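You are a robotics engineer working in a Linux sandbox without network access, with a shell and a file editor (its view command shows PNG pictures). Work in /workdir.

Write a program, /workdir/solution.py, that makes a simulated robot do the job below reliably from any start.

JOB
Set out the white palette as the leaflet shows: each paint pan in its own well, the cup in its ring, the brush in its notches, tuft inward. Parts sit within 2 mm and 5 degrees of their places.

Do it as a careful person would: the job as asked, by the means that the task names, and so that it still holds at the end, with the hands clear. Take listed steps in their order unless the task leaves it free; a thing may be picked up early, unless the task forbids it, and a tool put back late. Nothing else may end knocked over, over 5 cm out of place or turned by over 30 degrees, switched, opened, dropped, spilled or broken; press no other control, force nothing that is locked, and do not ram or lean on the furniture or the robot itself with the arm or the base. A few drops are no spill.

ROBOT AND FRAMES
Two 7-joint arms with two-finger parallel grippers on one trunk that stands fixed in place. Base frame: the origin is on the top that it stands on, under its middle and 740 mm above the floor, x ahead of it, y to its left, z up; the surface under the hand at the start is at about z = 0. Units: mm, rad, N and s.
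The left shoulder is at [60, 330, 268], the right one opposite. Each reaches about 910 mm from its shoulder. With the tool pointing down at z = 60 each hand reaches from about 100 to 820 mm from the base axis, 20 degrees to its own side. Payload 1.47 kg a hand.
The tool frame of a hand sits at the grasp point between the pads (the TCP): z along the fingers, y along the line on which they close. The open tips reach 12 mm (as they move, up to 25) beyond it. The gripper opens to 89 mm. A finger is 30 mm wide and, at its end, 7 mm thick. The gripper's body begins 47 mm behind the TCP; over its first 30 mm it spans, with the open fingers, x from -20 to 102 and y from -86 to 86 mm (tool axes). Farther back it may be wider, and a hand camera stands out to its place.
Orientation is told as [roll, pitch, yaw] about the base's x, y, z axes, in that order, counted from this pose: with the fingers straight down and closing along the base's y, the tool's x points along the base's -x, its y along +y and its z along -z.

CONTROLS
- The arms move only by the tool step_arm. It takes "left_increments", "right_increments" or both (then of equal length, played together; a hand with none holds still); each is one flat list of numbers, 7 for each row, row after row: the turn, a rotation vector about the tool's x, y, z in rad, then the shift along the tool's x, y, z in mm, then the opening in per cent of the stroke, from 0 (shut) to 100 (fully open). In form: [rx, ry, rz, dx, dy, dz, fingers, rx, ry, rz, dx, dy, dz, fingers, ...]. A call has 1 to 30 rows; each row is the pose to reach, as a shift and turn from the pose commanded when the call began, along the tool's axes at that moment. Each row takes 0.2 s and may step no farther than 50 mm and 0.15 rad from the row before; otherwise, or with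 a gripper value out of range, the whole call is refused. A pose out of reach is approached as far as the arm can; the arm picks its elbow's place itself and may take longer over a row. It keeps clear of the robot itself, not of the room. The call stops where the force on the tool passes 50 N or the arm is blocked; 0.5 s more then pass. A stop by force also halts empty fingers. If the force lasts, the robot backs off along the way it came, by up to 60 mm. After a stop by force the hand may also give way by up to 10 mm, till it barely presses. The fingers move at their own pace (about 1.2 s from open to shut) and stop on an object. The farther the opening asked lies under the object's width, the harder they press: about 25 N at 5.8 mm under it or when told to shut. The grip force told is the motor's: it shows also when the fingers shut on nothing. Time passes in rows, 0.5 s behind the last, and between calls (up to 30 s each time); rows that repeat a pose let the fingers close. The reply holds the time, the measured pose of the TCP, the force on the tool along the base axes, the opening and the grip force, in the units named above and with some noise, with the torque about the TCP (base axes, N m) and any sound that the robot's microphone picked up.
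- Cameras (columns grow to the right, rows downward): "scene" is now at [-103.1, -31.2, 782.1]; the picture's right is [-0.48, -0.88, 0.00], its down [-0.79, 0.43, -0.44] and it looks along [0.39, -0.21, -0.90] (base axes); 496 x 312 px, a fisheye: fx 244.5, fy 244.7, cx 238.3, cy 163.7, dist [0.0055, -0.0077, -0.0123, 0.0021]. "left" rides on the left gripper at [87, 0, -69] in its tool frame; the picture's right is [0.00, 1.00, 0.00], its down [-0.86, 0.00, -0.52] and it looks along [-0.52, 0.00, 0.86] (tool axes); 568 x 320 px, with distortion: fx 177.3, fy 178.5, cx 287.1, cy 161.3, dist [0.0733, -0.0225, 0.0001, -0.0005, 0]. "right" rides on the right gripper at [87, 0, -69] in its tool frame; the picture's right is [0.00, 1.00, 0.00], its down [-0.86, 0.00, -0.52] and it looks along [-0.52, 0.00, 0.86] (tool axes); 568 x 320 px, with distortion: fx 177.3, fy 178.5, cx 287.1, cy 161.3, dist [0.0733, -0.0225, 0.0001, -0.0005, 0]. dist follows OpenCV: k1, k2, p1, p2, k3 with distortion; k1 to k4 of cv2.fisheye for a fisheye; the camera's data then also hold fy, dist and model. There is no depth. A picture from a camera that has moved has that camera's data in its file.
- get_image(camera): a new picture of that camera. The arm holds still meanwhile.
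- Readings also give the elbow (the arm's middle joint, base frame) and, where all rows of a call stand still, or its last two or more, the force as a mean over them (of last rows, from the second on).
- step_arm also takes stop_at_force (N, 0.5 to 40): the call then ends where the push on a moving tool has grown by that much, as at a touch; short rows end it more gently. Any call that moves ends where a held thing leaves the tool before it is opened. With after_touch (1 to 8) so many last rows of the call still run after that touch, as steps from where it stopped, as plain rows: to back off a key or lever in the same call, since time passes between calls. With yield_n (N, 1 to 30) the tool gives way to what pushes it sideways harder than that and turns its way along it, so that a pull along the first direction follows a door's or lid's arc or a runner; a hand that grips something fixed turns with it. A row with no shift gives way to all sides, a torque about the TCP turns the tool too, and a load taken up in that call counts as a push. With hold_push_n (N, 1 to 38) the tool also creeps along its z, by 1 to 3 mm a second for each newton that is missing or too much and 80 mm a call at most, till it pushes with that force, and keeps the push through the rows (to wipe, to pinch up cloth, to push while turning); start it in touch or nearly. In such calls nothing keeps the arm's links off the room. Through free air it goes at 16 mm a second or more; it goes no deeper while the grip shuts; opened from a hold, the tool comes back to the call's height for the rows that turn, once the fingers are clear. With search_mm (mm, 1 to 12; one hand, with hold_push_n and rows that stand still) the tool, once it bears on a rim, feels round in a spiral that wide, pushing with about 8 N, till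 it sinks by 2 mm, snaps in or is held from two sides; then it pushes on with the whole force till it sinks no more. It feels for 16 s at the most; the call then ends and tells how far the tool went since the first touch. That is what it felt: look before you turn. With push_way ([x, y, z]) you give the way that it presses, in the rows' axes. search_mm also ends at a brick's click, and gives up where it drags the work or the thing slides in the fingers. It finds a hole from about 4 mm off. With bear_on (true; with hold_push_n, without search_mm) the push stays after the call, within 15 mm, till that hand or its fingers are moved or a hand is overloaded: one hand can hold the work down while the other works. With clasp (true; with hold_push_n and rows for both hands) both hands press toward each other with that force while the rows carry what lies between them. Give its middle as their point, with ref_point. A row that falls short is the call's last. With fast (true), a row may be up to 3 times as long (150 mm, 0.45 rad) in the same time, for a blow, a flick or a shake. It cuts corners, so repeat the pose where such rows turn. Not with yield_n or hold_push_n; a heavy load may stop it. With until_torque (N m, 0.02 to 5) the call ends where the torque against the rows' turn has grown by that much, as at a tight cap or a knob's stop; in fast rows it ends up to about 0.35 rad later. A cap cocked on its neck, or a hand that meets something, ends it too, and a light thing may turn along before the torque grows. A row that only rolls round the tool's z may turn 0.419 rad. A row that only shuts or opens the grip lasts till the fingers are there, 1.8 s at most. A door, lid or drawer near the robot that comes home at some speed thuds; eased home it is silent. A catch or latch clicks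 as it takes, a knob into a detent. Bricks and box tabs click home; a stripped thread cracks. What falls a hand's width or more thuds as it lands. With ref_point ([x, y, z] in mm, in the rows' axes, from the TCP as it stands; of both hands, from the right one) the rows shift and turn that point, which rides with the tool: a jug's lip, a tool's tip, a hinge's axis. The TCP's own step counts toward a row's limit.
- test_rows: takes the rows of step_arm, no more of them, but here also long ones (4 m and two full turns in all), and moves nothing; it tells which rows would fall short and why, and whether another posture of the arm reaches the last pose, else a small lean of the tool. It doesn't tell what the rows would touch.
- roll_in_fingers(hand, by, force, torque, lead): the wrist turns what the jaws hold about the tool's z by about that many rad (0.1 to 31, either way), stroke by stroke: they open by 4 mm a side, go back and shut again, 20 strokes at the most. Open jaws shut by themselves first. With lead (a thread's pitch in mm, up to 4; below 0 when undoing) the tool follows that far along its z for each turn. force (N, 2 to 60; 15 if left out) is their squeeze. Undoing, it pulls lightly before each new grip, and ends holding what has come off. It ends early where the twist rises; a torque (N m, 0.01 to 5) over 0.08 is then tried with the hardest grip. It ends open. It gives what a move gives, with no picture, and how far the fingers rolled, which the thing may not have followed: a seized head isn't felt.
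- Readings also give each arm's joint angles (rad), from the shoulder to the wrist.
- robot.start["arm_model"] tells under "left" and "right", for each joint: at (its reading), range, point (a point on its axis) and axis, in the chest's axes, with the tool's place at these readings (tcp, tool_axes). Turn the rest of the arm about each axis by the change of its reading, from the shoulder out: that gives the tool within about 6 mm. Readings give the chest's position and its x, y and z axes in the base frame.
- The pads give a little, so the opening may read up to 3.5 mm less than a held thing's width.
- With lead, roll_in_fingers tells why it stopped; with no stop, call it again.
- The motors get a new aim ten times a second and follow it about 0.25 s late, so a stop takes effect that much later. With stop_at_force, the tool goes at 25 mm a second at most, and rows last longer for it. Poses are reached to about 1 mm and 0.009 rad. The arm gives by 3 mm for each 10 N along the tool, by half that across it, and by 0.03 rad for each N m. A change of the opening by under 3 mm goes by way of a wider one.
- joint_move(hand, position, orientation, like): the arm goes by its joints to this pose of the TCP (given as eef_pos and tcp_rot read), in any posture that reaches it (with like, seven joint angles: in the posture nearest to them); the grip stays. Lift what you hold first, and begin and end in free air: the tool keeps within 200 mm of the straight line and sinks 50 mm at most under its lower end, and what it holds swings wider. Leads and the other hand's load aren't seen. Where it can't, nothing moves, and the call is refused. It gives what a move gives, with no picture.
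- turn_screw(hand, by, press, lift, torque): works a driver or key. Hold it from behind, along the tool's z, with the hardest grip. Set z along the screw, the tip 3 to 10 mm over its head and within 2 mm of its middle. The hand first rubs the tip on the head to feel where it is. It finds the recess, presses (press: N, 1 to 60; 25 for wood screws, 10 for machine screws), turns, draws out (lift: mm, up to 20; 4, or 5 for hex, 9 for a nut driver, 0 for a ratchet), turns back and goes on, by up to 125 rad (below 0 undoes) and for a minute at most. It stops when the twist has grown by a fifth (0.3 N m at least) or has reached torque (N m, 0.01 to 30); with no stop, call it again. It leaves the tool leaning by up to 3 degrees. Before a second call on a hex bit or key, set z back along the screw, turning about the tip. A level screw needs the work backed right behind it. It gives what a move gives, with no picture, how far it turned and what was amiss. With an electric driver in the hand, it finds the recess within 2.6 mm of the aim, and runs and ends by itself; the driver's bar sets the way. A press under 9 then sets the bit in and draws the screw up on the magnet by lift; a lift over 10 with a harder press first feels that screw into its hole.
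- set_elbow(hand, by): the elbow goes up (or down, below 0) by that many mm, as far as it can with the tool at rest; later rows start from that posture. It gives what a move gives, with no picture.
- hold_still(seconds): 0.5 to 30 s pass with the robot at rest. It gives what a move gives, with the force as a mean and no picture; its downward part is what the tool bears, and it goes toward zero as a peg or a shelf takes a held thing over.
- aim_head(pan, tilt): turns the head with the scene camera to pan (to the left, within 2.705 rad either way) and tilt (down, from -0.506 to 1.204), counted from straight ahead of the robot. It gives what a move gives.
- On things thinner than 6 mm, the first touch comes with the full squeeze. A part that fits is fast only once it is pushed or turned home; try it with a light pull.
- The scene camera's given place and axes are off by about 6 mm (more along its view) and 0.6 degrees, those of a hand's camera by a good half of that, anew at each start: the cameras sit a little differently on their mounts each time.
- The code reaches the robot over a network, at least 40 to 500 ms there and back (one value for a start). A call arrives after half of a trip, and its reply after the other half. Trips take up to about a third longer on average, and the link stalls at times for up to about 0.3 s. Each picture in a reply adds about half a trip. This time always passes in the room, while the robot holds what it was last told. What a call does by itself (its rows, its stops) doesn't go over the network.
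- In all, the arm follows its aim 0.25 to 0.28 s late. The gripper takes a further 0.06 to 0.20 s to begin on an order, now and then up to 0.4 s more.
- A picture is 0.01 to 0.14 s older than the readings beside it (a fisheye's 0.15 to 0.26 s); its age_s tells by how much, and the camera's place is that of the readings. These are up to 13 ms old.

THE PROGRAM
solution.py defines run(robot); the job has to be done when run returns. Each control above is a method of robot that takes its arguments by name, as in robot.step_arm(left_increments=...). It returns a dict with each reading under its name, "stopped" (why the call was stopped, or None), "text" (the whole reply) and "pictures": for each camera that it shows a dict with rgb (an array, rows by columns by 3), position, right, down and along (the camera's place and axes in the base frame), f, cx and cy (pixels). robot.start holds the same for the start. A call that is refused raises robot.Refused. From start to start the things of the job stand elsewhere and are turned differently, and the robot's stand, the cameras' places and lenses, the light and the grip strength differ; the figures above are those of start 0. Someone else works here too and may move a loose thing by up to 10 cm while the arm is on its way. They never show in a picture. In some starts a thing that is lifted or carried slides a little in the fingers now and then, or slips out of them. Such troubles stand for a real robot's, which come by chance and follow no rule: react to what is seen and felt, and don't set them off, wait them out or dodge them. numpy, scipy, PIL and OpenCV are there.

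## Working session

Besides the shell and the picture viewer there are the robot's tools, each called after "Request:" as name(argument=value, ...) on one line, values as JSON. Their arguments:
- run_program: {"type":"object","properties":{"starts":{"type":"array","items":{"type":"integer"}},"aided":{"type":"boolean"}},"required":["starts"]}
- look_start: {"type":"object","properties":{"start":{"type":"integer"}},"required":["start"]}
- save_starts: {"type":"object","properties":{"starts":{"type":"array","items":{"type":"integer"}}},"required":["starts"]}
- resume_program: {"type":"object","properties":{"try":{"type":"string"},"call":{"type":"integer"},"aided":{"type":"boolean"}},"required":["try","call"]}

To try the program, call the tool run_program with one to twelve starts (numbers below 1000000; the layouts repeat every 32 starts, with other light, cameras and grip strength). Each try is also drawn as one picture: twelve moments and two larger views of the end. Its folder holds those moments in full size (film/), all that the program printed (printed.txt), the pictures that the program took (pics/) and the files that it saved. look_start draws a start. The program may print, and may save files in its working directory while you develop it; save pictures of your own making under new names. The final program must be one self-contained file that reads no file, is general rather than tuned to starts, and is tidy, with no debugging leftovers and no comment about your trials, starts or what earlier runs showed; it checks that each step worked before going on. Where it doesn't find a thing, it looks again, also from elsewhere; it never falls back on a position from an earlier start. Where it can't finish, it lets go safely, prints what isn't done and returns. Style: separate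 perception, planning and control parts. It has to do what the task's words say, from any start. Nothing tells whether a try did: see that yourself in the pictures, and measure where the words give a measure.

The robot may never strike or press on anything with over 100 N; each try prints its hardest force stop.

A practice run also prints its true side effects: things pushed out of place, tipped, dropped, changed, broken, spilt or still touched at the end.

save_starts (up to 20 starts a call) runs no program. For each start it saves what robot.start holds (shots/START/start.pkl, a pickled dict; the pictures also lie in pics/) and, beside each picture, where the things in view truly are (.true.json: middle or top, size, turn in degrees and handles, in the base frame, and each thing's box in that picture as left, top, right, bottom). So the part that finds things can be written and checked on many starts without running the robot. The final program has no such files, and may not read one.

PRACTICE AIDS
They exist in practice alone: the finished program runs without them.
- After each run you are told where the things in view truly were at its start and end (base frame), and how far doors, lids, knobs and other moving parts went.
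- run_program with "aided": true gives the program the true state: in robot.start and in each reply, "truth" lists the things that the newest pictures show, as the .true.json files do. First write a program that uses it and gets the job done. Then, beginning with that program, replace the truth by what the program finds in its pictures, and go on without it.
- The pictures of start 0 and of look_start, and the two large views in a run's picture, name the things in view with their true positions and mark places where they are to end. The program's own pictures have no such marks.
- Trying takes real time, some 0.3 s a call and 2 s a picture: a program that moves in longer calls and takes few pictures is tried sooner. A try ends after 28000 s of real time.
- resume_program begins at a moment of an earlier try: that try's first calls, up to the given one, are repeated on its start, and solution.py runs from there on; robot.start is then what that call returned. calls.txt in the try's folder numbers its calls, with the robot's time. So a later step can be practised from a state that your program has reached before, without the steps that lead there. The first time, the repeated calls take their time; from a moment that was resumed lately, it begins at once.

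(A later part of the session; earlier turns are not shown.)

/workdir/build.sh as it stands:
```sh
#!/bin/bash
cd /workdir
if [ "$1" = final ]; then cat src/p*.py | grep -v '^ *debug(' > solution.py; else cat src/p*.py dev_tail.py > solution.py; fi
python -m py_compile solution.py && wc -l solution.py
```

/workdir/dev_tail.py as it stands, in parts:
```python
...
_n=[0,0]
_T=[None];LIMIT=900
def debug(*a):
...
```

```bash
cd /workdir && cat src/p4*.py
```

```text
# ======================================================================================
# Planning
# ======================================================================================

SWIVELS = (0.0, 0.45, 0.9, -0.45, -0.9)
LEANS = (0, 12, -12, 25, -25, 35, -32, 45, 55, 62)
ROLLING_LEANS = (60, 65, -25, -30)
ROLLING_DROP = 2.5      # how far the fingertips reach under a part that they have rolled
HOVER = 55.0            # height of the hand over a grip while it travels and looks
APPROACH_PLAY = 14.0    # how much wider than a part the fingers are when they come
RELEASE_PLAY = 6.0      # and when they leave
COLUMN_RADIUS = 79.0    # of an arm's foot, with the margin that the robot keeps from itself
CORE_RADIUS = 74.0      # the same for the fingers, which may come nearer


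def finger_balls(opening):
    """Spheres that cover the fingers, in the tool's frame."""
    inner, tip = opening / 2, tip_depth(opening)
    balls = [(x, inner + 3.5, tip - back, 3.8) for x in (-12, -4, 4, 12) for back in (3.5, 12)]
    balls += [(x, inner + 6, tip - back, 7) for x in (-9, 0, 9) for back in (24, 38)]
    return np.vstack([balls, np.array(balls) * [1, -1, 1, 1]])


def gripper_balls(opening):
    """Spheres that cover the knuckles, the gripper's body and the camera."""
    return np.array([(0, side * y, z, radius) for side in (-1, 1)
                     for y, z, radius in [(opening / 2 + 14, -36, 17), (opening / 4 + 32, -62, 24), (20, -105, 40)]]
                    + [(87, 0, -72, 22), (55, 0, -100, 18)])


def carry_balls(frames, balls):
    """Spheres moved by each of several frames."""
    centres = balls[:, :3] @ frames[:, :3, :3].transpose(0, 2, 1) + frames[:, None, :3, 3]
    return np.dstack([centres, np.broadcast_to(balls[:, 3], centres.shape[:2])])


def ball_gaps(balls, others):
    """The least distance between two sets of spheres, for each posture."""
    distances = norm(balls[..., :, None, :3] - others[..., None, :, :3], axis=-1)
    return (distances - balls[..., :, None, 3] - others[..., None, :, 3]).min(axis=(-1, -2))


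class Arm:
    """Kinematics and shape of one arm; its methods take many postures at once."""

    def __init__(self, hand, start):
        model = start["arm_model"][hand]
        chest, tool = np.eye(4), np.eye(4)
        chest[:3, :3], chest[:3, 3] = np.transpose(start["chest axes"]), start["chest position"]
        tool[:3, :3], tool[:3, 3] = np.transpose(model["tool_axes"]), model["tcp"]
        self.side = 1 if hand == "left" else -1
        self.at, self.range = np.array(model["at"]), np.array(model["range"])
        self.points, self.axes = carry(chest, model["point"]), unit(np.array(model["axis"])) @ chest[:3, :3].T
        self.tool = chest @ tool
        self.base = self.points[0] * [1, 1, 0]
        self.column, self.core = (Solid(drum(radius, 0, 150) + self.base) for radius in (COLUMN_RADIUS, CORE_RADIUS))
        self.link_of, self.shape = self.model_balls()

    def model_balls(self):
        """Spheres that cover the links in the model's posture, and the link of each."""
        _, shoulder, upper_end, elbow, wrist, _, flange = self.points
        across_shoulder, across_elbow, across_wrist = self.axes[[1, 3, 5]] * self.side
        upper, down = unit(upper_end - shoulder), self.tool[:3, 2]
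        fore = self.axes[4] * np.sign(self.axes[4] @ (wrist - elbow))
        links = [[(self.base + [0, 0, z], 55) for z in (40, 85, 130, 175, 220)],
                 [(shoulder + 5 * across_shoulder, 62)],
                 [(shoulder - 62 * across_shoulder, 58), (shoulder + 70 * upper - 45 * across_shoulder, 55),
                  (shoulder + 140 * upper, 55), (shoulder + 210 * upper, 50)],
                 [(elbow, 55)],
                 [(elbow + 55 * across_elbow, 50), (wrist - 282 * fore + 35 * across_elbow, 48), (wrist - 222 * fore, 48)],
                 [(wrist - 162 * fore, 46), (wrist - 102 * fore, 44), (wrist - 45 * fore - 20 * across_wrist, 38),
                  (wrist - 35 * across_wrist, 42)],
                 [(wrist + 30 * across_wrist, 42), *[(flange - back * down, 45) for back in (95, 45, 0)]]]
        return (np.array([index for index, link in enumerate(links) for _ in link]),
                np.array([(*centre, radius) for link in links for centre, radius in link]))

    def motions(self, joints):
        """How each link has moved from the model's posture: postures x 8 x 4 x 4."""
        turns = Rotation.from_rotvec(((joints - self.at)[..., None] * self.axes).reshape(-1, 3)).as_matrix()
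        motions = np.tile(np.eye(4), (len(joints), 8, 1, 1))
        motions[:, 1:, :3, :3] = turns.reshape(-1, 7, 3, 3)
        motions[:, 1:, :3, 3] = self.points - np.einsum("njab,jb->nja", motions[:, 1:, :3, :3], self.points)
        for link in range(2, 8):
            motions[:, link] = motions[:, link - 1] @ motions[:, link]
        return motions

    def tools(self, joints):
        return self.motions(joints)[:, 7] @ self.tool

    def balls(self, joints, opening):
        """Spheres on the links, then on the gripper without its fingers."""
        motions = self.motions(joints)
        links = np.einsum("nmab,mb->nma", motions[:, self.link_of, :3], np.c_[self.shape[:, :3], np.ones(len(self.shape))])
        links = np.dstack([links, np.broadcast_to(self.shape[:, 3], links.shape[:2])])
        return np.hstack([links, carry_balls(motions[:, 7] @ self.tool, gripper_balls(opening))])

    def own_gaps(self, balls):
        """How far wrist and gripper keep from the arm's column and upper part."""
        return ball_gaps(balls[:, np.searchsorted(self.link_of, 6):], balls[:, :np.searchsorted(self.link_of, 3)])

    def refine(self, tools, joints, rounds=14):
        """Postures near the given ones that reach the tool poses with the third joint kept; NaN for none."""
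        joints = np.array(joints, float)
        for _ in range(rounds):
            motions = self.motions(joints)
            reached = motions[:, 7] @ self.tool
            axes = np.einsum("njab,jb->nja", motions[:, :7, :3, :3], self.axes)
            points = np.einsum("njab,jb->nja", motions[:, :7, :3, :3], self.points) + motions[:, :7, :3, 3]
            slopes = np.dstack([np.cross(axes, reached[:, None, :3, 3] - points), 200 * axes])
            slopes[:, 2] = 0
            turn = Rotation.from_matrix(tools[:, :3, :3] @ reached[:, :3, :3].transpose(0, 2, 1)).as_rotvec()
            error = np.hstack([tools[:, :3, 3] - reached[:, :3, 3], 200 * turn])
            step = (slopes @ np.linalg.solve(slopes.transpose(0, 2, 1) @ slopes + 30 * np.eye(6), error[..., None]))[..., 0]
            joints += step / np.maximum(1, abs(step).max(axis=1, keepdims=True) / 0.5)
        joints[:, 6] = (joints[:, 6] + np.pi) % (2 * np.pi) - np.pi
        return joints, (norm(error, axis=1) < 1) & (self.slack(joints) > 0.07) & (joints[:, 3] > 0.65)

    def slack(self, joints):
        return np.minimum(joints - self.range[:, 0], self.range[:, 1] - joints).min(axis=1)

    def postures(self, tools):
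        """For each tool pose a posture at each swivel of the elbow, and whether it reaches the pose."""
        wrists = tools[:, :3, 3] - 247 * tools[:, :3, 2] - self.base
        azimuths = np.arctan2(wrists[:, 1], wrists[:, 0])
        yaws = np.arctan2(tools[:, 0, 1], -tools[:, 1, 1])
        seeds = np.tile([0, 0.1, 0, 2.2, 0, 0.85, 0.0], (len(tools), 1))
        seeds[:, 0], seeds[:, 6] = -self.side * azimuths, -self.side * (azimuths - yaws)
        found = {0.0: self.refine(tools, seeds)}
        for swivel in SWIVELS[1:]:
            step = np.sign(swivel) * SWIVELS[1]
            found[swivel] = self.refine(tools, found[swivel - step][0] + [-step, 0, step, 0, 0, 0, 0], 9)
        return tuple(np.stack(values, axis=1) for values in zip(*found.values()))

    def over_table(self, radius, azimuth, height):
        """An upright tool pose about the arm's base with the wrist in the middle of its range."""
        return pose(*self.base, azimuth) @ pose(radius, 0, height, 180) @ TOOL_DOWN


@dataclass
class Stance:
    """A pose of a tool with the posture that holds it."""
    hand: str
    tool: np.ndarray
    joints: np.ndarray
    cost: float = 0.0


@dataclass
class Grip:
    """A way to hold a part, and the stances above where it is taken and where it is put."""
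    width: float
    hold: np.ndarray        # the tool's pose in the part's frame
    take: Stance
    put: Stance = None

    @property
    def cost(self):
        return self.take.cost + self.put.cost


def corner_ahead(lean):
    """How far from a part's middle the lowest corner of leaning fingers lies in a plain grip."""
    return np.interp(abs(lean), [0, 12, 25, 45, 55], [15, 8, 3.4, 0, -1])


def holding(kind, yaw, width, lean, tips, shift=0.0):
    """The tool's pose in a part's frame, with the lowest corner of the fingers at the height tips."""
    tool = pose(yaw=yaw, pitch=lean) @ TOOL_DOWN
    downhill = np.sign(lean)
    corner = carry(tool, [-15 * downhill, 0, tip_depth(width)])
    ahead = downhill * (corner_ahead(lean) + shift)
    tool[:3, 3] = carry(pose(kind.grip_x, 0, tips - 0.7 * abs(downhill), yaw), [ahead, 0, 0]) - corner
    return tool


def rolling(kind, hold):
    """A toppled part's frame in the one that it has once the side from which the hand came is up."""
    return kind.roll @ pose(yaw=180 * (hold[0, 2] > 0))


def square_ways(kind):
    """Yaw, width, shift and cost of the grips that leave no doubt how a part lies in the fingers."""
    return [(yaw, width, 0, 0) for yaw, width in kind.grips]


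def rough_ways(kind):
    """The same for grips that only serve to fetch a pan out of a corner: off its middle, or across its corners."""
    if kind is not PAN:
        return []
    return [(yaw, np.ptp(carry(pose(yaw=-yaw), PAN.shape)[:, 1]), shift, 1 + shift / 4 + 3 * abs(np.sin(np.radians(2 * yaw))))
            for yaw in range(0, 180, 15) for shift in (-4, 0, 4, 8)]


def touching(tool, point):
    """A tool's pose shifted so that the lowest part of its shut fingertips rests on a point."""
    tips = carry(tool, [(x, 0, tip_depth(0)) for x in (-15, 15)])
    height = tips[:, 2].min()
    return pose(*(point - [*tips[tips[:, 2] < height + 2, :2].mean(axis=0), height])) @ tool


def looking(target, distance, yaw, elevation):
    """The tool's pose at which its camera looks at a point."""
    tool = pose(yaw=yaw, pitch=elevation - 90 + CAMERA_SLANT) @ TOOL_DOWN
    sight = np.array([-np.sin(np.radians(CAMERA_SLANT)), 0, np.cos(np.radians(CAMERA_SLANT))])
    tool[:3, 3] = target - carry(tool, CAMERA_MOUNT + distance * sight)
    return tool


def crowding(gap, least, scale):
    """The cost of a gap: endless below the least one, and fading beyond it."""
    return np.where(gap < least, np.inf, 4 * np.exp(-np.maximum(gap - least, 0) / scale))


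class Planner:
    """Chooses hands, grips, postures and routes that keep clear of all that is known."""

    def __init__(self, start, scene):
        self.scene = scene
        self.arms = {hand: Arm(hand, start) for hand in HANDS}
        self.failed = []    # (hand, tool pose) that the robot could not take up
        self.random = np.random.default_rng(0)

    @staticmethod
    def other(hand):
        return HANDS[1 - HANDS.index(hand)]

    def arm_gaps(self, hand, balls, low):
        """How far an arm's moving spheres keep from the room, the low obstacles and the arm itself."""
        arm = self.arms[hand]
        moving = balls[:, np.searchsorted(arm.link_of, 2):]
        fixed = gaps(self.scene.room.solids + HEAD_POST + [TABLE] + low, moving).min(axis=1)
        return np.minimum(fixed, arm.own_gaps(balls))

    def rests(self, hand):
        """Stances in which a hand can wait, high over the table."""
        arm = self.arms[hand]
        tools = np.array([arm.over_table(radius, azimuth * arm.side, 370)
                          for azimuth in (0, 35, 70, 105, -30) for radius in (300, 200)])
        joints, valid = arm.postures(tools)
        pairs = np.argwhere(valid & (np.abs(SWIVELS) != SWIVELS[1]))
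        clear = self.arm_gaps(hand, arm.balls(joints[tuple(pairs.T)], STROKE), [])
        return [Stance(hand, tools[i], joints[i, j], 0.05 * i + abs(SWIVELS[j]) + float(crowding(gap, 0, 20)))
                for (i, j), gap in zip(pairs, clear) if gap >= min(30, clear.max())]

    def stances(self, hand, tools, opening, lift=0.0, without=None, floor=0.0):
        """For each tool pose the best stance, lift above it; its cost is endless if there is none.

        The fingers may touch what is no higher than the floor, and the thing named as without.
        """
        arm, other = self.arms[hand], self.arms[self.other(hand)]
        things = self.scene.solids(without)
        low = things + [arm.column, other.column]
        near_fingers = [solid for solid in things + [arm.core, other.core] + self.scene.room.solids + HEAD_POST
                        if solid.high[2] > floor + 1]
        tool_costs = crowding(gaps(near_fingers, carry_balls(tools, finger_balls(opening))).min(axis=1), 0.5, 2.5)
        tool_costs[[any(failed == hand and is_near(tool, pose_, 8, 8) for failed, pose_ in self.failed)
                    for tool in raised(tools, lift)]] = np.inf
        joints, valid = arm.postures(tools)
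        rows, columns = np.nonzero(valid & np.isfinite(tool_costs)[:, None])
        costs = np.full(valid.shape, np.inf)
        if len(rows):
            below = joints[rows, columns]
            above, reached = arm.refine(raised(tools[rows], lift), below, 6)
            waiting = other.balls(np.array([rest.joints for rest in self.rests(self.other(hand))]), STROKE)
            balls = [arm.balls(postures, opening) for postures in (below, above)]
            gap = np.minimum(*[self.arm_gaps(hand, spheres, low) for spheres in balls])
            gap = np.minimum(gap, np.max([ball_gaps(balls[0][:, -14:], spheres[:12]) for spheres in waiting], axis=0))
            costs[rows, columns] = (crowding(gap, 5, 12) + crowding(arm.slack(below), 0, 0.08)
                                    + crowding(np.maximum(below[:, 5], 0), 0, 0.1) + crowding(below[:, 3], 0.6, 0.15)
                                    + np.where(reached & (abs(above - below).max(axis=1) < 0.8), 0, np.inf))
            joints[rows, columns] = above
        costs += tool_costs[:, None] + 0.6 * np.abs(SWIVELS)
        return [Stance(hand, raised(tool, lift), joints[i, j], costs[i, j])
                for i, (tool, j) in enumerate(zip(tools, costs.argmin(axis=1)))]

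    def viewpoints(self, hand, target, distances, elevations, opening=STROKE):
        """The stances from which a hand's camera looks at a point, the easiest first."""
        tools = np.array([looking(target, distance, yaw, elevation) for distance in distances
                          for elevation in elevations for yaw in range(0, 360, 30)])
        stances = self.stances(hand, tools[tools[:, 2, 3] > 95], opening)
        return sorted((stance for stance in stances if stance.cost < 3), key=lambda stance: stance.cost)

    @staticmethod
    def effort(stance, joints):
        return 0.15 * norm(stance.joints - joints)

    @staticmethod
    def most_different(stances, visited):
        """The stance that is least like those visited, if one is unlike them all."""
        def novelty(stance):
            differences = [difference(stance.tool, other.tool) for other in visited]
            return min((distance / 3 + angle for distance, angle in differences), default=100)

        fresh = [stance for stance in stances if novelty(stance) > 30]
        return max(fresh, key=lambda stance: novelty(stance) - 25 * stance.cost, default=None)

    def surface_under(self, frame):
        return PLATE_TOP if self.scene.is_over_palette(frame) else 0.0

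    def takes(self, thing, hands, ways, tips, leans=LEANS):
        """The grips with which a thing can be taken, the easiest first."""
        kind, room, grips = thing.kind, self.scene.room, []
        floor = self.surface_under(thing.pose)
        tips = max(tips, floor + 1.5 - thing.pose[2, 3])
        for hand, (yaw, width, shift, cost) in itertools.product(hands, ways):
            opening = width + self.play(thing)
            holds = np.array([pose(yaw=turn) @ holding(kind, yaw, width, lean, tips, shift)
                              for lean in leans for turn in kind.alike])
            stances = self.stances(hand, thing.pose @ holds, opening, HOVER, thing, floor)
            landings = carry_balls(thing.pose @ holds, finger_balls(opening + 8))
            unseen = (1 - room.grid.read(room.bare, landings).mean(axis=1)) * (floor == 0 and kind is not BRUSH)
            for stance, hold, lean, doubt in zip(stances, holds, np.repeat(leans, len(kind.alike)), unseen):
                stance.cost += cost + doubt + max(lean / 12, -lean / 8)
                grips += [Grip(width, hold, stance)] if stance.cost < np.inf else []
        return sorted(grips, key=lambda grip: grip.take.cost)

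    def play(self, thing):
        return RELEASE_PLAY if self.scene.is_over_palette(thing.pose) else APPROACH_PLAY

    def put(self, hand, kind, goal, hold, width, without=None):
        """The best stance over a goal for a part that is held in a given way."""
        tools = np.array([goal @ pose(yaw=yaw) @ hold for yaw in kind.alike])
        stances = self.stances(hand, tools, width + RELEASE_PLAY, HOVER, without, self.surface_under(goal))
        return min(stances, key=lambda stance: stance.cost)

    def complete(self, grips, thing, goal):
        """Of the grips that take a thing, the one that best brings it to a goal; None if none does."""
        best, least, tried = None, np.inf, set()
        for grip in grips:
            way = (grip.take.hand, grip.width, round(grip.hold[2, 0], 2))
            if grip.take.cost < least and way not in tried:
                tried.add(way)
                put = self.put(grip.take.hand, thing.kind, goal, grip.hold, grip.width, thing)
                if grip.take.cost + put.cost < least:
                    best = Grip(grip.width, grip.hold, grip.take, put)
                    least = best.cost
        return best

    def grip(self, thing, goal, hands):
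        """The best way to bring a thing to its place in one go, or to roll it if it has toppled; or None."""
        if thing.kind is not BRUSH and self.scene.is_over_palette(thing.pose):
            return None     # it may lie tilted there, and has to be set on the table first
        if thing.kind.rolled:
            return self.roll(thing)
        tips = max(thing.kind.tips, PLATE_TOP + 1.5 - goal[2, 3])
        return self.complete(self.takes(thing, hands, square_ways(thing.kind), tips), thing, goal)

    def rolling_takes(self, thing):
        """The grips on a toppled thing that leave the fingers clear of the table after a quarter turn."""
        kind, grips = thing.kind, []
        width, back = kind.grips[0][1], kind.shape[:, 0].min()
        for lean, side in itertools.product(ROLLING_LEANS, (0, 180) if kind.rolled.rolled else (0,)):
            shift = back + 30 * np.cos(np.radians(lean)) - ROLLING_DROP - corner_ahead(lean)
            grips += self.takes(thing, HANDS, [(side + 180 * (lean < 0), width, shift, 0)], 2.5, [lean])
        return sorted(grips, key=lambda grip: grip.take.cost)

    def roll(self, thing):
        """The best way to set a toppled thing down on the table again after a quarter turn, or None."""
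        kind, grips = thing.kind, self.rolling_takes(thing)
        for spot in self.free_spots(kind.rolled, thing.pose)[:40] if grips else []:
            for grip in grips[:4]:
                hold = rolling(kind, grip.hold) @ grip.hold
                put = self.put(grip.take.hand, kind.rolled, spot, hold, grip.width, thing)
                if put.cost < 4 and (not kind.rolled.rolled or self.rolling_takes(Thing(kind.rolled, spot))):
                    return Grip(grip.width, grip.hold, grip.take, put)
        return None

    def free_spots(self, kind, near):
        """Poses on the bare table with room around them, those near a point first."""
        room, grid = self.scene.room, Grid((140, -500), (460, 900), 40)
        points = grid.at(0).reshape(-1, 3)
        space = np.minimum(room.grid.read(ndimage.distance_transform_edt(room.bare) * room.grid.cell, points),
                           gaps(self.scene.solids(), np.c_[points, np.zeros(len(points))]))
        for arm in self.arms.values():
            space[norm(points - arm.base, axis=1) < 240] = 0
        points, space = points[space > 35], space[space > 35]
        order = np.argsort(norm(points[:, :2] - near[:2, 3], axis=1) - 5 * space)
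        spots = [pose(*points[i, :2], kind.lying, yaw) for i in order[:12]
                 for yaw in {PAN: (0, 45), CUP: (0,)}.get(kind, range(0, 360, 45))]
        solids = self.scene.solids() + room.solids
        return [spot for spot in spots if room.grid.read(room.bare, kind.body(spot)).all()
                and gaps(solids, carry_balls(spot[None], kind.balls)).min() > 10]

    def relay(self, thing, goal, hands):
        """A grip that brings a thing to a spot from which one of the hands can bring it to the goal."""
        kind = thing.kind
        tips = max(kind.tips, 1.5 - kind.lying)
        grips = (self.takes(thing, HANDS, square_ways(kind), tips)
                 or self.takes(thing, HANDS, rough_ways(kind), tips - 2, (0, 25, 45, 55)))
        spots = self.free_spots(kind, thing.pose)[:8] + self.free_spots(kind, goal)[:16]
        for spot in spots if grips else []:
            first = self.grip(Thing(kind, spot), goal, hands) and self.complete(grips, thing, spot)
            if first:
                return first
        return None

    def clearance(self, hand, joints, opening, load, others):
        """For postures of a travelling arm, the gap to all things, the other arm's spheres included."""
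        arm = self.arms[hand]
        low = self.scene.solids() + [arm.column for arm in self.arms.values()]
        balls = arm.balls(joints, opening)
        ends = carry_balls(arm.tools(joints), np.vstack([finger_balls(opening)[::2], load]))
        return np.min([self.arm_gaps(hand, balls, low), ball_gaps(np.hstack([balls, ends]), others) - 10,
                       ball_gaps(ends, balls[:, :np.searchsorted(arm.link_of, 3)]),
                       gaps(self.scene.room.solids + HEAD_POST + low + [LOW_CLUTTER], ends).min(axis=1)], axis=0)

    def route(self, hand, start, goal, opening, load, others):
        """Postures to pass on the way from one to another; None if there is no free way."""
        arm = self.arms[hand]
        wanted = min(18.0, self.clearance(hand, np.array([start, goal]), opening, load, others).min() - 2)

        def least_gaps(pairs):
            ways = [np.linspace(a, b, 3 + int(abs(b - a).max() / 0.15 + abs(b - a)[:4].max() / 0.07)) for a, b in pairs]
            gap = self.clearance(hand, np.vstack(ways), opening, load, others)
            return np.minimum.reduceat(gap, np.cumsum([0] + [len(way) for way in ways[:-1]]))

        def best_way(nodes):
            pairs = np.array(list(itertools.combinations(range(len(nodes)), 2)))
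            gap = np.full((len(nodes),) * 2, np.inf)
            gap[tuple(pairs.T)] = gap[tuple(pairs.T[::-1])] = least_gaps(nodes[pairs])
            heights = arm.tools(nodes)[:, 2, 3]
            lengths = (0.3 + cdist(nodes, nodes) + np.maximum.outer(heights, heights) / 150
                       + np.maximum(wanted - gap, 0) ** 2)
            previous, way = dijkstra(lengths, indices=0, return_predecessors=True)[1], [1]
            while way[0]:
                way.insert(0, previous[way[0]])
            return list(nodes[way[1:]]) if gap[way[:-1], way[1:]].min() > min(wanted - 3, 6) else None

        if least_gaps([(start, goal)])[0] >= wanted:
            return [goal]
        for scatter in (0, 8, 14):
            nodes = [start, goal]
            for end in (start, goal):
                for postures, count in [(self.stopovers(arm, end), 7), (self.detours(arm, end, 12 * scatter), scatter)]:
                    if len(postures):
                        nodes += list(postures[self.clearance(hand, postures, opening, load, others) > wanted - 3][:count])
            if way := best_way(np.array(nodes)):
                return way
        return None

    @staticmethod
    def shifted(arm, joints, shifts, swivels=0.0):
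        """Postures near a given one that hold the tool shifted, but turned the same."""
        tools = np.tile(arm.tools(joints[None]), (len(shifts), 1, 1))
        tools[:, :3, 3] += shifts
        postures, valid = arm.refine(tools, joints + np.outer(swivels * np.ones(len(shifts)), [-1, 0, 1, 0, 0, 0, 0]))
        return postures[valid & (abs(postures - joints)[:, 6] < 2)]

    def backed_off(self, hand, joints, opening):
        """A posture with the hand farther from an arm's foot if it is close to one, or else the same."""
        arm = self.arms[hand]
        tool = arm.tools(joints[None])
        balls = carry_balls(tool, np.vstack([finger_balls(opening), gripper_balls(opening)]))
        for foot in self.arms.values():
            if gaps([foot.column], balls).min() < 20:
                return next(iter(self.shifted(arm, joints, [40 * unit((tool[0, :3, 3] - foot.base) * [1, 1, 0])])), joints)
        return joints

    def stopovers(self, arm, joints):
        """Postures higher up, and nearer to the middle of the arm's reach."""
        position = arm.tools(joints[None])[0, :3, 3]
        outward = (position - arm.base) * [1, 1, 0]
        shifts = [unit(outward) * radius - outward + [0, 0, rise]
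                  for radius in (norm(outward), 310) for rise in (30, 110, max(370 - position[2], 0))]
        folded = [joints[0] + joints[2], -0.6, 0, 2.15, 0, 1.6, joints[6]]
        return np.vstack([self.shifted(arm, joints, shifts), folded])

    def detours(self, arm, joints, count):
        """Postures scattered above and around a given one."""
        if not count:
            return []
        shifts = self.random.uniform([-120, -250, 0], [300, 250, 200], (count, 3)) * self.random.uniform(0.2, 1, (count, 1))
        return self.shifted(arm, joints, shifts, self.random.normal(0, 0.4, count))
```

```bash
cd /workdir && sed -n 1,300p src/p5*.py
```

```text
# ======================================================================================
# Control
# ======================================================================================

PUSH = 7.0      # N with which a part is pressed home
GIVE = 0.3      # mm by which the arm gives for each N
HOPS = [(0, 0), (1.6, 0), (-1.6, 0), (0, 1.4), (0, -1.4), (3.2, 0), (-3.2, 0),
        (1.6, 1.4), (-1.6, -1.4), (1.6, -1.4), (-1.6, 1.4), (0, 0)]


class Setback(Exception):
    """A step did not work out; it is to be planned and tried anew."""


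class Slip(Exception):
    """A part has left the fingers."""


class Lost(Exception):
    """A part is nowhere to be seen."""


@dataclass
class Load:
    """A part in a hand."""
    name: str
    thing: Thing
    width: float
    pose: np.ndarray    # in the tool's frame


class Rig:
    """The robot's calls and its latest readings."""

    def __init__(self, robot):
        self.robot, self.readings = robot, robot.start
        self.lenses = {hand: np.zeros(len(LENS_SPREAD)) for hand in HANDS}
        self.fingers = dict.fromkeys(HANDS, STROKE)
        self.loads = dict.fromkeys(HANDS)
        self.last_known = {}    # where each part was last seen or held

    def tool(self, hand):
        return twist(self.readings[f"{hand}_eef_pos"],
                     Rotation.from_euler("xyz", self.readings[f"{hand}_tcp_rot"]).as_rotvec()) @ TOOL_DOWN

    def joints(self, hand):
        return np.array(self.readings[f"{hand}_joint angles"])

    def opening(self, hand):
        return self.readings[f"{hand}_gripper_width"]

    def call(self, control, **arguments):
        """Runs a control that moves something; tells whether it ran to its end."""
        try:
            self.readings = getattr(self.robot, control)(**arguments)
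        except self.robot.Refused as refusal:
            raise Setback(f"{control} was refused: {refusal}") from None
        for hand, load in self.loads.items():
            if load and not self.is_holding(hand, load.thing.kind, load.width):
                self.loads[hand], self.last_known[load.name] = None, self.tool(hand)
                raise Slip("it left the fingers")
        return not self.readings["stopped"]

    def is_holding(self, hand, kind, width):
        least = min(across for _, across in kind.grips)
        return least - 4.5 < self.opening(hand) < width + 3 and "left the tool" not in str(self.readings["stopped"])

    def rows(self, hand, goal, step, pause):
        """Rows that lead in a straight line from the tool's measured pose to a goal."""
        change = inv(self.tool(hand)) @ goal
        change = np.r_[Rotation.from_matrix(change[:3, :3]).as_rotvec(), change[:3, 3]]
        count = int(np.clip(np.ceil(max(norm(change[:3]) / 0.1, norm(change[3:]) / step)), 1, 30 - pause))
        shares = np.minimum(np.arange(1, count + pause + 1) / count, 1)
        rows = np.c_[np.outer(shares, change), np.full(len(shares), 100 * self.fingers[hand] / STROKE)]
        return {f"{hand}_increments": rows.ravel().tolist()}

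    def glide(self, hand, goal, step=20.0, pause=1, **options):
        return self.call("step_arm", **self.rows(hand, goal, step, pause), **options)

    def can_glide(self, hand, goal):
        return "fall short" not in self.robot.test_rows(**self.rows(hand, goal, 20, 0))["text"]

    def rise(self, hand, height, step=20.0):
        return self.glide(hand, raised(self.tool(hand), height), step, 0)

    def press(self, hand):
        """Presses straight down and gives way sideways; gives the pose reached, and takes the push off again."""
        tool = self.tool(hand)
        self.glide(hand, tool, pause=8, hold_push_n=PUSH, yield_n=1, push_way=(-tool[2, :3]).tolist())
        pressed = self.tool(hand)
        debug('press', self.readings[hand + '_ft_force'], self.readings['stopped'])
        self.rise(hand, PUSH * GIVE)
        return pressed

    def set_fingers(self, hand, opening):
        self.fingers[hand] = opening
        self.glide(hand, self.tool(hand), pause=2)

    def swing(self, hand, tool, joints):
        orientation = Rotation.from_matrix((tool @ TOOL_DOWN)[:3, :3]).as_euler("xyz")
        return self.call("joint_move", hand=hand, position=tool[:3, 3].tolist(),
                         orientation=orientation.tolist(), like=joints.tolist())

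    def view(self, camera, picture=None):
        picture = picture or self.robot.get_image(camera=camera)["pictures"][camera]
        if camera not in HANDS:
            return View(picture)
        tool, load = self.tool(camera), self.loads[camera]
        return View(picture, self.lenses[camera], tool, self.opening(camera),
                    [load.thing.kind.body(tool @ load.pose)] if load else [])


class Worker:
    """Does the job step by step, and checks each step by sight and touch."""

    def __init__(self, robot):
        self.rig, self.scene = Rig(robot), Scene()
        self.planner = Planner(robot.start, self.scene)
        self.calibrated = []

    # ---- Moving ----------------------------------------------------------------------

    def arm_balls(self, hand, joints):
        arm = self.planner.arms[hand]
        return np.hstack([arm.balls(joints, self.rig.opening(hand)),
                          carry_balls(arm.tools(joints), np.array([[0, 0, 0, 45]]))])

    def refuse(self, stance, why):
        """Gives up a stance, so that the next plan does without it."""
        self.planner.failed.append((stance.hand, stance.tool))
        raise Setback(why)

    def swing(self, hand, tool, joints, halvings=3):
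        """Moves an arm by its joints; a move that the robot refuses is made in halves, or else in a straight line."""
        rig, middle = self.rig, (self.rig.joints(hand) + joints) / 2
        try:
            return rig.swing(hand, tool, joints)
        except Setback:
            if not halvings:
                return rig.can_glide(hand, tool) and rig.glide(hand, tool)
        halfway = self.planner.arms[hand].tools(middle[None])[0]
        return self.swing(hand, halfway, middle, halvings - 1) and self.swing(hand, tool, joints, halvings - 1)

    def follow_route(self, stance):
        """Takes an arm to a stance, round all obstacles and the other arm; tells whether there was a free way."""
        rig, hand, other = self.rig, stance.hand, Planner.other(stance.hand)
        arm, load = self.planner.arms[hand], rig.loads[hand]
        held = carry_balls(load.pose[None], load.thing.kind.balls)[0] if load else np.zeros((0, 4))
        here, waiting = rig.joints(hand), self.arm_balls(other, rig.joints(other)[None])
        start, goal = (self.planner.backed_off(hand, joints, rig.opening(hand)) for joints in (here, stance.joints))
        way = self.planner.route(hand, start, goal, rig.opening(hand), held, waiting)
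        if way is None:
            return False
        postures = [start]
        for joints in way:
            pieces = int(np.ceil(max(abs(joints - postures[-1]) / [0.8, 0.8, 0.8, 0.8, 1.5, 1.5, 3.2]) + 1e-6))
            postures += list(np.linspace(postures[-1], joints, pieces + 1)[1:])
        tools = arm.tools(np.array(postures))
        moves = [functools.partial(self.swing, hand, *pair) for pair in zip(tools[1:], postures[1:])]
        if start is not here:
            moves.insert(0, functools.partial(rig.glide, hand, tools[0]))
        if goal is stance.joints:
            moves[-1] = functools.partial(self.swing, hand, stance.tool, goal)
        else:
            moves.append(functools.partial(rig.glide, hand, stance.tool))
        if not all(move() for move in moves):
            self.refuse(stance, "the arm did not get through")
        return True

    def make_room(self, stance):
        """Brings the other arm out of the way to a stance; tells whether it could."""
        rig, hand, other = self.rig, stance.hand, Planner.other(stance.hand)
        lowest, _ = self.planner.arms[hand].refine(raised(stance.tool, -HOVER)[None], stance.joints[None], 6)
        ends = self.arm_balls(hand, np.vstack([rig.joints(hand), stance.joints, lowest]))
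        swept = self.arm_balls(hand, np.linspace(rig.joints(hand), stance.joints, 8))

        def hindrance(joints):
            waiting = self.arm_balls(other, joints[None])
            return (np.maximum(70 - ball_gaps(ends, waiting).min(), 0) / 10
                    + np.clip(40 - ball_gaps(swept, waiting).min(), 0, 60) / 30)

        rest = min(self.planner.rests(other), key=lambda rest: rest.cost + hindrance(rest.joints))
        is_clear = hindrance(rig.joints(other)) < rest.cost + hindrance(rest.joints) + 0.3
        return (is_clear and rig.tool(other)[2, 3] > 300) or self.follow_route(rest)

    def retire(self, hand):
        """Takes an arm to the best rest that it can get to."""
        rests = sorted(self.planner.rests(hand), key=lambda rest: rest.cost)
        return any(self.follow_route(rest) for rest in rests[:4])

    def travel(self, stance):
        """Takes an arm to a stance; if the arms block each other, it goes by way of a rest."""
        def go():
            return self.make_room(stance) and self.follow_route(stance)

        if not (go() or (self.retire(stance.hand) and go())):
            self.refuse(stance, "no free way was found")

    def park(self):
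        if not all([self.retire(hand) for hand in sorted(HANDS, key=lambda hand: self.rig.tool(hand)[2, 3])]):
            raise Setback("no free way to a rest was found")

    def settle(self, hand, goal):
        """Brings the tool to a pose as exactly as it can."""
        for _ in range(2):
            tool = self.rig.tool(hand)
            if apart(tool, goal) < 0.3 and is_near(tool, goal, 1.5, 0.7):
                break
            if not self.rig.glide(hand, goal, 4, stop_at_force=4):
                raise Setback("the hand met something")

    # ---- Looking ---------------------------------------------------------------------

    def look(self, hand, for_parts=True):
        """Takes a picture with a hand's camera and brings the scene up to date."""
        scene, view = self.scene, self.rig.view(hand)
        if hand in self.calibrated:
            scene.follow_palette(view)
            scene.room.add(view)
        if for_parts:
            scene.find_parts(view)
        return view

    def look_at(self, target, distances, elevations=(90, 70), hands=HANDS):
        """Brings the camera that gets there most easily over a point; gives its hand, or None."""
        stances = [stance for hand in hands
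                   for stance in self.planner.viewpoints(hand, target, distances, elevations, self.rig.opening(hand))]
        for stance in sorted(stances, key=lambda stance: stance.cost + self.planner.effort(stance, self.rig.joints(stance.hand)))[:3]:
            with contextlib.suppress(Setback):
                self.travel(stance)
                return stance.hand
        return None

    def lookouts(self, xs, spacing):
        return [np.array([x, y, 0.0]) for x in xs for y in np.arange(self.scene.room.left - 170, -520, -spacing)]

    def survey(self):
        """Maps the room, finds the palette, calibrates the cameras on it and finds the parts."""
        rig, scene = self.rig, self.scene
        for camera, picture in rig.robot.start["pictures"].items():
            scene.room.add(rig.view(camera, picture))
        for hand in HANDS:
            rig.rise(hand, max(350 - rig.tool(hand)[2, 3], 0), 40)
        scene.room.add(rig.view("scene"))
        self.park()
        for pan in (0.7, -0.6, 0.0):
            rig.call("aim_head", pan=pan, tilt=1.0)
            scene.room.add(rig.view("scene"))
        views = []
        for target in self.lookouts([250], 210):
            hand = self.look_at(target, (400,))
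            if hand:
                views.append((hand, rig.view(hand)))
                scene.room.add(views[-1][1])
        for _, view in sorted(views, key=lambda pair: abs(pair[1].origin[1] - 100)):
            if scene.find_palette(view, free_lens=True):
                break
        if scene.palette is None:
            self.search_palette(pose(250))
        for hand in sorted(HANDS, key=lambda hand: norm(self.planner.arms[hand].base - scene.palette[:3, 3])):
            views += [(hand, view) for view in self.calibrate(hand)]
        if not self.calibrated:
            raise Setback("no camera could be calibrated on the palette")
        for hand, view in sorted(views, key=lambda pair: pair[0] in self.calibrated):
            scene.find_parts(view)
        scene.room.rebuild()

    def calibrate(self, hand):
        """Corrects a hand's camera by pictures of the palette from several sides; gives those pictures."""
        rig, scene = self.rig, self.scene
        views, visited = [], []
        for _ in range(10):
            stances = self.planner.viewpoints(hand, carry(scene.palette, [0, 0, PLATE_TOP]), (185, 260), (90, 62))
            stance = self.planner.most_different(stances, visited)
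            if stance is None or len(views) == 5:
                break
            visited.append(stance)
            try:
                self.travel(stance)
            except Setback:
                continue
            view = rig.view(hand)
            scene.room.add(view)
            fit = fit_palette(views + [view], scene.palette, scene, (8, 6, 4, 3, 2, 1.5), free_lens=True)
            if fit.holds:
                views.append(view)
                rig.lenses[hand][:] = fit.lens
                scene.move_palette(fit.pose)
            else:
                before = scene.palette
                if scene.find_palette(view, free_lens=True) and (len(views) < 2 or not is_near(before, scene.palette, 10, 3)):
                    views, visited = [view], [stance]
                else:
                    scene.move_palette(before)
        if len(views) >= 4:
            self.calibrated.append(hand)
        return views

    def search(self, around, is_found, hands=HANDS):
        """Looks over the table, first where something was last known to be, until it is found."""
```

```bash
cd /workdir && sed -n 301,620p src/p5*.py
```

```text
        def nearest_first(targets):
            return sorted(targets, key=lambda target: norm(target[:2] - around[:2, 3]))

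        for targets, distances in [([around[:3, 3] * [1, 1, 0]], (260, 330)),
                                   (nearest_first(self.lookouts([250], 210)), (400,)),
                                   (nearest_first(self.lookouts([90, 420], 170)), (260, 330))]:
            for target in targets:
                hand = self.look_at(target, distances, hands=hands)
                if hand and is_found(hand):
                    return True
        return False

    def search_palette(self, around, hands=HANDS):
        def is_found(hand):
            if hand in self.calibrated:
                return self.look(hand, for_parts=False).palette is not None
            return self.scene.find_palette(self.rig.view(hand), free_lens=True)

        if not self.search(around, is_found, hands):
            raise Setback("the palette was not found")

    def locate(self, name):
        """The loose thing of this name; unless it is known, it is searched for, upright or fallen over."""
        scene, examined = self.scene, []
        around = self.rig.last_known.get(name, scene.palette)

        def has_toppled_at(place):
            if name in PAINTS and all(apart(place, other) > 25 for other in examined):
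                examined.append(place)
                with contextlib.suppress(Setback):
                    point = carry(inv(scene.palette), [*place[:2, 3], PLATE_TOP])
                    scene.find_toppled(name, self.views_around(point, with_palette=False), place)
            return name in scene.named()

        def is_found(hand):
            view = self.look(hand)
            guess = None if name in scene.named() else scene.find_on_palette(name, view)
            if guess is not None:
                fit = scene.fit_on_palette(name, self.views_around(guess[:3, 3]), guess, AT_ANY_HEIGHT)
                if fit and could_be(name, fit):
                    scene.note_on_palette(name, fit)
            return name in scene.named() or any(map(has_toppled_at, scene.white_boxes(view) + [around]))

        on_palette = (scene.palette @ pose(x, y) for x in (-95, 0, 95) for y in (-42, 42))
        if not (name in scene.named() or self.search(around, is_found) or any(map(has_toppled_at, on_palette))):
            raise Lost("it was not found")
        self.rig.last_known[name] = scene.named()[name].pose
        return scene.named()[name]

    # ---- Taking ----------------------------------------------------------------------

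    def take(self, name, thing, grip):
        rig, scene, hand = self.rig, self.scene, grip.take.hand
        play = self.planner.play(thing)
        rig.set_fingers(hand, grip.width + play)
        self.travel(grip.take)
        planned = thing.pose
        view = self.look(hand)
        if scene.named().get(name) is not thing or not scene.measure(thing, view):
            raise Setback("it is no longer there")
        if not is_near(planned, thing.pose, 6, 8):
            raise Setback("it is not where it was")
        goal = thing.pose @ grip.hold
        if not rig.can_glide(hand, goal):
            self.refuse(grip.take, "the grip is out of reach")
        if not (rig.glide(hand, raised(goal, 12), 10, 0, stop_at_force=4) and rig.glide(hand, goal, 4, stop_at_force=4)):
            self.refuse(grip.take, "the fingers met something")
        if not is_near(rig.tool(hand), goal, 2.5, 2):
            self.refuse(grip.take, "the hand did not get there")
        rig.set_fingers(hand, 0)
        if not rig.is_holding(hand, thing.kind, grip.width):
            rig.set_fingers(hand, grip.width + play)
            scene.things.remove(thing)
            self.refuse(grip.take, "the fingers did not close on it")
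        scene.pick_up(thing)
        rig.loads[hand] = Load(name, thing, grip.width, squared(inv(rig.tool(hand)) @ thing.pose, inv(grip.hold)))
        rig.rise(hand, HOVER, 15)

    # ---- Putting ---------------------------------------------------------------------

    def let_go(self, hand):
        rig, load = self.rig, self.rig.loads[hand]
        rig.loads[hand], rig.last_known[load.name] = None, rig.tool(hand)
        rig.set_fingers(hand, load.width + RELEASE_PLAY)
        rig.rise(hand, HOVER, 10)

    def put_down(self, stance):
        """Sets the held part on the table under a stance, where it is loose again."""
        rig, hand = self.rig, stance.hand
        load = rig.loads[hand]
        self.travel(stance)
        view = self.look(hand)
        spot = raised(stance.tool, -HOVER) @ load.pose
        if not view.shows_bare(load.thing.kind.body(spot) * [1, 1, 0]):
            self.refuse(stance, "the spot for it is taken")
        if rig.glide(hand, raised(stance.tool, 8 - HOVER), 10, 0, stop_at_force=4):
            rig.glide(hand, raised(stance.tool, -4 - HOVER), 1.5, 0, stop_at_force=3)
        lying = rig.tool(hand) @ load.pose
        load.thing.pose = pose(*lying[:2, 3], load.thing.kind.lying, yaw_of(lying))
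        self.scene.things.append(load.thing)
        self.let_go(hand)

    def put_rolled(self, grip):
        """Sets a toppled part down again after a quarter turn."""
        load = self.rig.loads[grip.take.hand]
        load.pose = load.pose @ inv(rolling(load.thing.kind, grip.hold))
        load.thing.kind = load.thing.kind.rolled
        self.put_down(grip.put)

    def put_aside(self, hand):
        """Sets the held part on the nearest free spot of the table."""
        load = self.rig.loads[hand]
        kind = load.thing.kind
        for spot in self.planner.free_spots(kind, self.rig.tool(hand)):
            stance = self.planner.put(hand, kind, spot, inv(load.pose), load.width)
            if stance.cost < np.inf:
                return self.put_down(stance)
        self.rig.glide(hand, raised(self.rig.tool(hand), -self.rig.tool(hand)[2, 3]), 15, 0, stop_at_force=3)
        self.let_go(hand)

    def aim(self, hand, name):
        """Looks at the palette; gives the tool's pose that seats the held part, or None."""
        load = self.rig.loads[hand]
        view = self.look(hand, for_parts=False)
        if view.palette is not None:
            return turned_like(load.thing.kind, self.scene.place(name), view.tool @ load.pose) @ inv(load.pose)
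        return None

    def approach(self, hand, name):
        """Brings the held part just over its place, wherever the palette is by then; gives the pose that seats it."""
        rig, scene, load = self.rig, self.scene, self.rig.loads[hand]
        kind = load.thing.kind
        for _ in range(5):
            stance = self.planner.put(hand, kind, scene.place(name), inv(load.pose), load.width)
            if stance.cost == np.inf:
                raise Setback("its place cannot be reached with this grip")
            self.travel(stance)
            seat = self.aim(hand, name)
            if seat is None:
                self.search_palette(scene.palette, [hand])
            elif is_near(raised(seat, HOVER), stance.tool, 8, 6):
                if not rig.can_glide(hand, seat):
                    self.refuse(stance, "its place is out of reach")
                if not rig.glide(hand, raised(seat, kind.sink + 6), 10, stop_at_force=4):
                    raise Setback("the way down to its place is not free")
                return seat
        raise Setback("the palette could not be made out")

    def lower(self, hand, seat, rim):
        """Lowers the held part gently from just over a rim; gives the height over its seat at which it bears."""
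        rig = self.rig
        self.settle(hand, raised(seat, rim + 2.5))
        if rig.glide(hand, raised(seat, -4), 1, 0, stop_at_force=3):
            raise Setback("it met nothing where its place should be")
        reached = rig.tool(hand)
        debug('lower', (reached - seat)[:3, 3] @ pose(yaw=yaw_of(seat @ TOOL_DOWN))[:3, :3])
        if reached[2, 3] - seat[2, 3] > 0.6:
            reached = rig.press(hand)
            debug('pressed', (reached - seat)[:3, 3] @ pose(yaw=yaw_of(seat @ TOOL_DOWN))[:3, :3], (rig.tool(hand) - seat)[2, 3].round(1), rig.readings[hand + '_ft_force'])
        return reached[2, 3] - seat[2, 3]

    def seat(self, hand, name):
        """Lowers the held part into its place and lets go; tells whether it went in just as expected.

        If it won't go in, the hand looks again and feels around. The rim seems to be higher than it is
        if the part has slid down in the fingers.
        """
        rig, sink = self.rig, KINDS[name].sink
        rim = sink
        for hops in (HOPS[:1], HOPS):
            seat = self.approach(hand, name)
            for hop in hops:
                debug('seat', name, hop)
                shift = carry(pose(yaw=yaw_of(seat @ TOOL_DOWN)), [*hop, 0])
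                height = self.lower(hand, pose(*shift) @ seat, rim)
                if height < max(1.8, rim - sink + 1.0):
                    self.let_go(hand)
                    self.scene.seated.add(name)
                    return abs(height) < 0.7 and rim < sink + 0.8
                rim = np.clip(height, rim, sink + 4)
                rig.rise(hand, rim + 5 - height / 2, 4)
            rig.rise(hand, seat[2, 3] + HOVER - rig.tool(hand)[2, 3], 15)
        raise Setback("it does not go into its place")

    def feel(self, hand, name):
        """Feels with shut fingers whether a pan lies flat in its well; if it doesn't, it counts as loose again."""
        rig, scene = self.rig, self.scene
        hover, opening = rig.tool(hand), rig.fingers[hand]
        touch = touching(hover, carry(scene.place(name), [0, 0, PAN.shape[:, 2].max()]))
        rig.set_fingers(hand, 0)
        if rig.can_glide(hand, touch) and rig.glide(hand, raised(touch, 9), 10, stop_at_force=4):
            height = self.lower(hand, touch, PAN.sink)
            debug('felt', name, height)
            if height > 1.2:
                scene.unseat(name, raised(PLACES[name], PAN.sink / 2))
        rig.rise(hand, hover[2, 3] - rig.tool(hand)[2, 3], 15)
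        rig.set_fingers(hand, opening)

    # ---- The job ---------------------------------------------------------------------

    def views_around(self, point, with_palette=True):
        """Pictures from several sides of a point in the palette's frame; each gives the palette's pose if need be."""
        scene, views, visited = self.scene, [], []
        for _ in range(8):
            hands = [visited[-1].hand] if views else self.calibrated
            stances = [stance for hand in hands for stance in self.planner.viewpoints(
                hand, carry(scene.palette, point), (170, 230), (75, 60), self.rig.opening(hand))]
            stance = self.planner.most_different(stances, visited)
            if stance is None or len(views) == 3:
                break
            visited.append(stance)
            with contextlib.suppress(Setback):
                self.travel(stance)
                view = self.look(stance.hand, for_parts=False)
                views += [] if with_palette and view.palette is None else [view]
        if len(views) < 2:
            self.search_palette(scene.palette, self.calibrated)
            raise Setback("the palette could not be seen from two sides")
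        return views

    def verify(self, name, views, spread):
        """Checks a seated part in some views, and from nearby if they leave a doubt."""
        scene = self.scene
        if name not in scene.seated:
            return
        if not (views and scene.is_in_place(name, scene.fit_on_palette(name, views, PLACES[name], spread))):
            scene.judge(name, self.views_around(PLACES[name][:3, 3]))

    def inspect(self):
        views = self.views_around([0, 0, PLATE_TOP])
        for name in PLACES:
            self.verify(name, views, AT_ANY_HEIGHT)

    def set_out(self, name):
        """Brings one part to its place, by way of a spot on the table if one grip can't do it."""
        scene, planner = self.scene, self.planner
        for _ in range(6):
            if name in scene.seated:
                return
            thing = self.locate(name)
            grip = planner.grip(thing, scene.place(name), self.calibrated)
            if grip and thing.kind.rolled:
                self.take(name, thing, grip)
                self.put_rolled(grip)
            elif grip:
                self.take(name, thing, grip)
                is_sure = self.seat(grip.take.hand, name)
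                view = self.look(grip.take.hand)
                if name in PAINTS and not is_sure:
                    self.feel(grip.take.hand, name)
                self.verify(name, [] if view.palette is None else [view], ON_SURFACE)
            elif grip := planner.relay(thing, scene.place(name), self.calibrated):
                self.take(name, thing, grip)
                self.put_down(grip.put)
            else:
                scene.things.remove(thing)
                raise Setback("it cannot be reached where it seems to be")
        if name not in scene.seated:
            raise Setback("it is still not in its place")

    def recover(self):
        """Brings the hands up from the table and empties them."""
        for hand in HANDS:
            height = self.rig.tool(hand)[2, 3]
            if height < HOVER + 15:
                self.rig.rise(hand, HOVER + 35 - height, 10)
            if self.rig.loads[hand]:
                self.put_aside(hand)

    def persist(self, what, step, tries):
        """Runs a step again after each setback; tells whether it worked in the end."""
        self.planner.failed.clear()
        for _ in range(tries):
            try:
                self.recover()
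                step()
                return True
            except (Setback, Slip) as setback:
                print(f"{what}: {setback}")
            except Lost as loss:
                print(f"{what}: {loss}")
                break
        return False

    def work(self):
        scene = self.scene
        if self.persist("survey", self.survey, 3):
            debug('survey', self.calibrated, self.scene.palette[:2, 3], yaw_of(self.scene.palette), {h: l * [1, 1, 1, 1e3, 1e3, 1e3, 100, 1, 1] for h, l in self.rig.lenses.items()}, len(self.scene.things), [n for n in PLACES if n not in self.scene.named()])
            for _ in range(2):
                for name in PLACES:
                    self.persist(name, functools.partial(self.set_out, name), 10)
                self.persist("inspection", self.inspect, 3)
                if len(scene.seated) == len(PLACES):
                    break
        self.persist("parking", self.park, 3)
        missing = [name for name in PLACES if name not in scene.seated]
        print("Not in place: " + ", ".join(missing) if missing else "The palette is set out.")


def run(robot):
    Worker(robot).work()
```

```bash
cd /workdir && sed -i 's/LIMIT=900$/LIMIT=1400/' dev_tail.py && grep -n "LIMIT=" dev_tail.py && ./build.sh && ls shots | head -40 && cat rep.py
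```

```text
6:_T=[None];LIMIT=1400
2170 solution.py
0
1
10
11
12
13
14
15
2
3
4
5
6
7
8
9
import sys,re,glob,pickle,numpy as np
for run in sys.argv[1:]:
  for d in sorted(glob.glob(f'/workdir/runs/{run}')):
    print('==',d.split('/')[-1]);out=[];cur=''
    for l in open(d+'/debug.txt'):
        l=re.sub(r'array|np\.float64','',l.rstrip());t=l.split('] ',1)[-1] if l.startswith('[c') else l;c=l.split(']')[0][1:]
        if t.startswith('TAKE'):
            m=re.match(r'TAKE (\w+) \[(.*?)\] (\S+) (\w+) w (\S+) lean (\d+) cost (\S+) (\S+) things (\d+)',t);out.append(cur);cur=f"{c} {m[1]} {[round(float(x)) for x in m[2].split()]} {m[4][0]} w{float(m[5]):.0f} l{m[6]}"
        elif t.startswith('seat '): cur+=' |'+('' if '(0, 0)' in t else t[t.index('('):])
        elif t.startswith(('lower','pressed')): v=re.search(r'\[(.*?)\]',t)[1].split();cur+=(' ' if t[0]=='l' else '>')+','.join(v)
        elif t.startswith(('press ','POSTURE')): pass
        elif t.startswith('fit '):
            m=re.match(r'fit (\w+) (\d) (None|\(\(\[(.*?)\]\), \(\[(.*?)\]\), (\S+), (\w+))',t)
            cur+=f" {'FIT' if m[2]=='1' else m[1][:3]}"+(f"({','.join(m[4].split())}{'' if m[7]=='True' else ' UNCONV '+t[-50:]})" if m[4] else ' None')
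        elif t.startswith('survey ['): print(c,t[:t.index('{')],t[t.rindex('}')+1:])
        else: out.append(cur);cur=c+' '+t[:130]
    print('\n'.join(x for x in out+[cur] if x))
```

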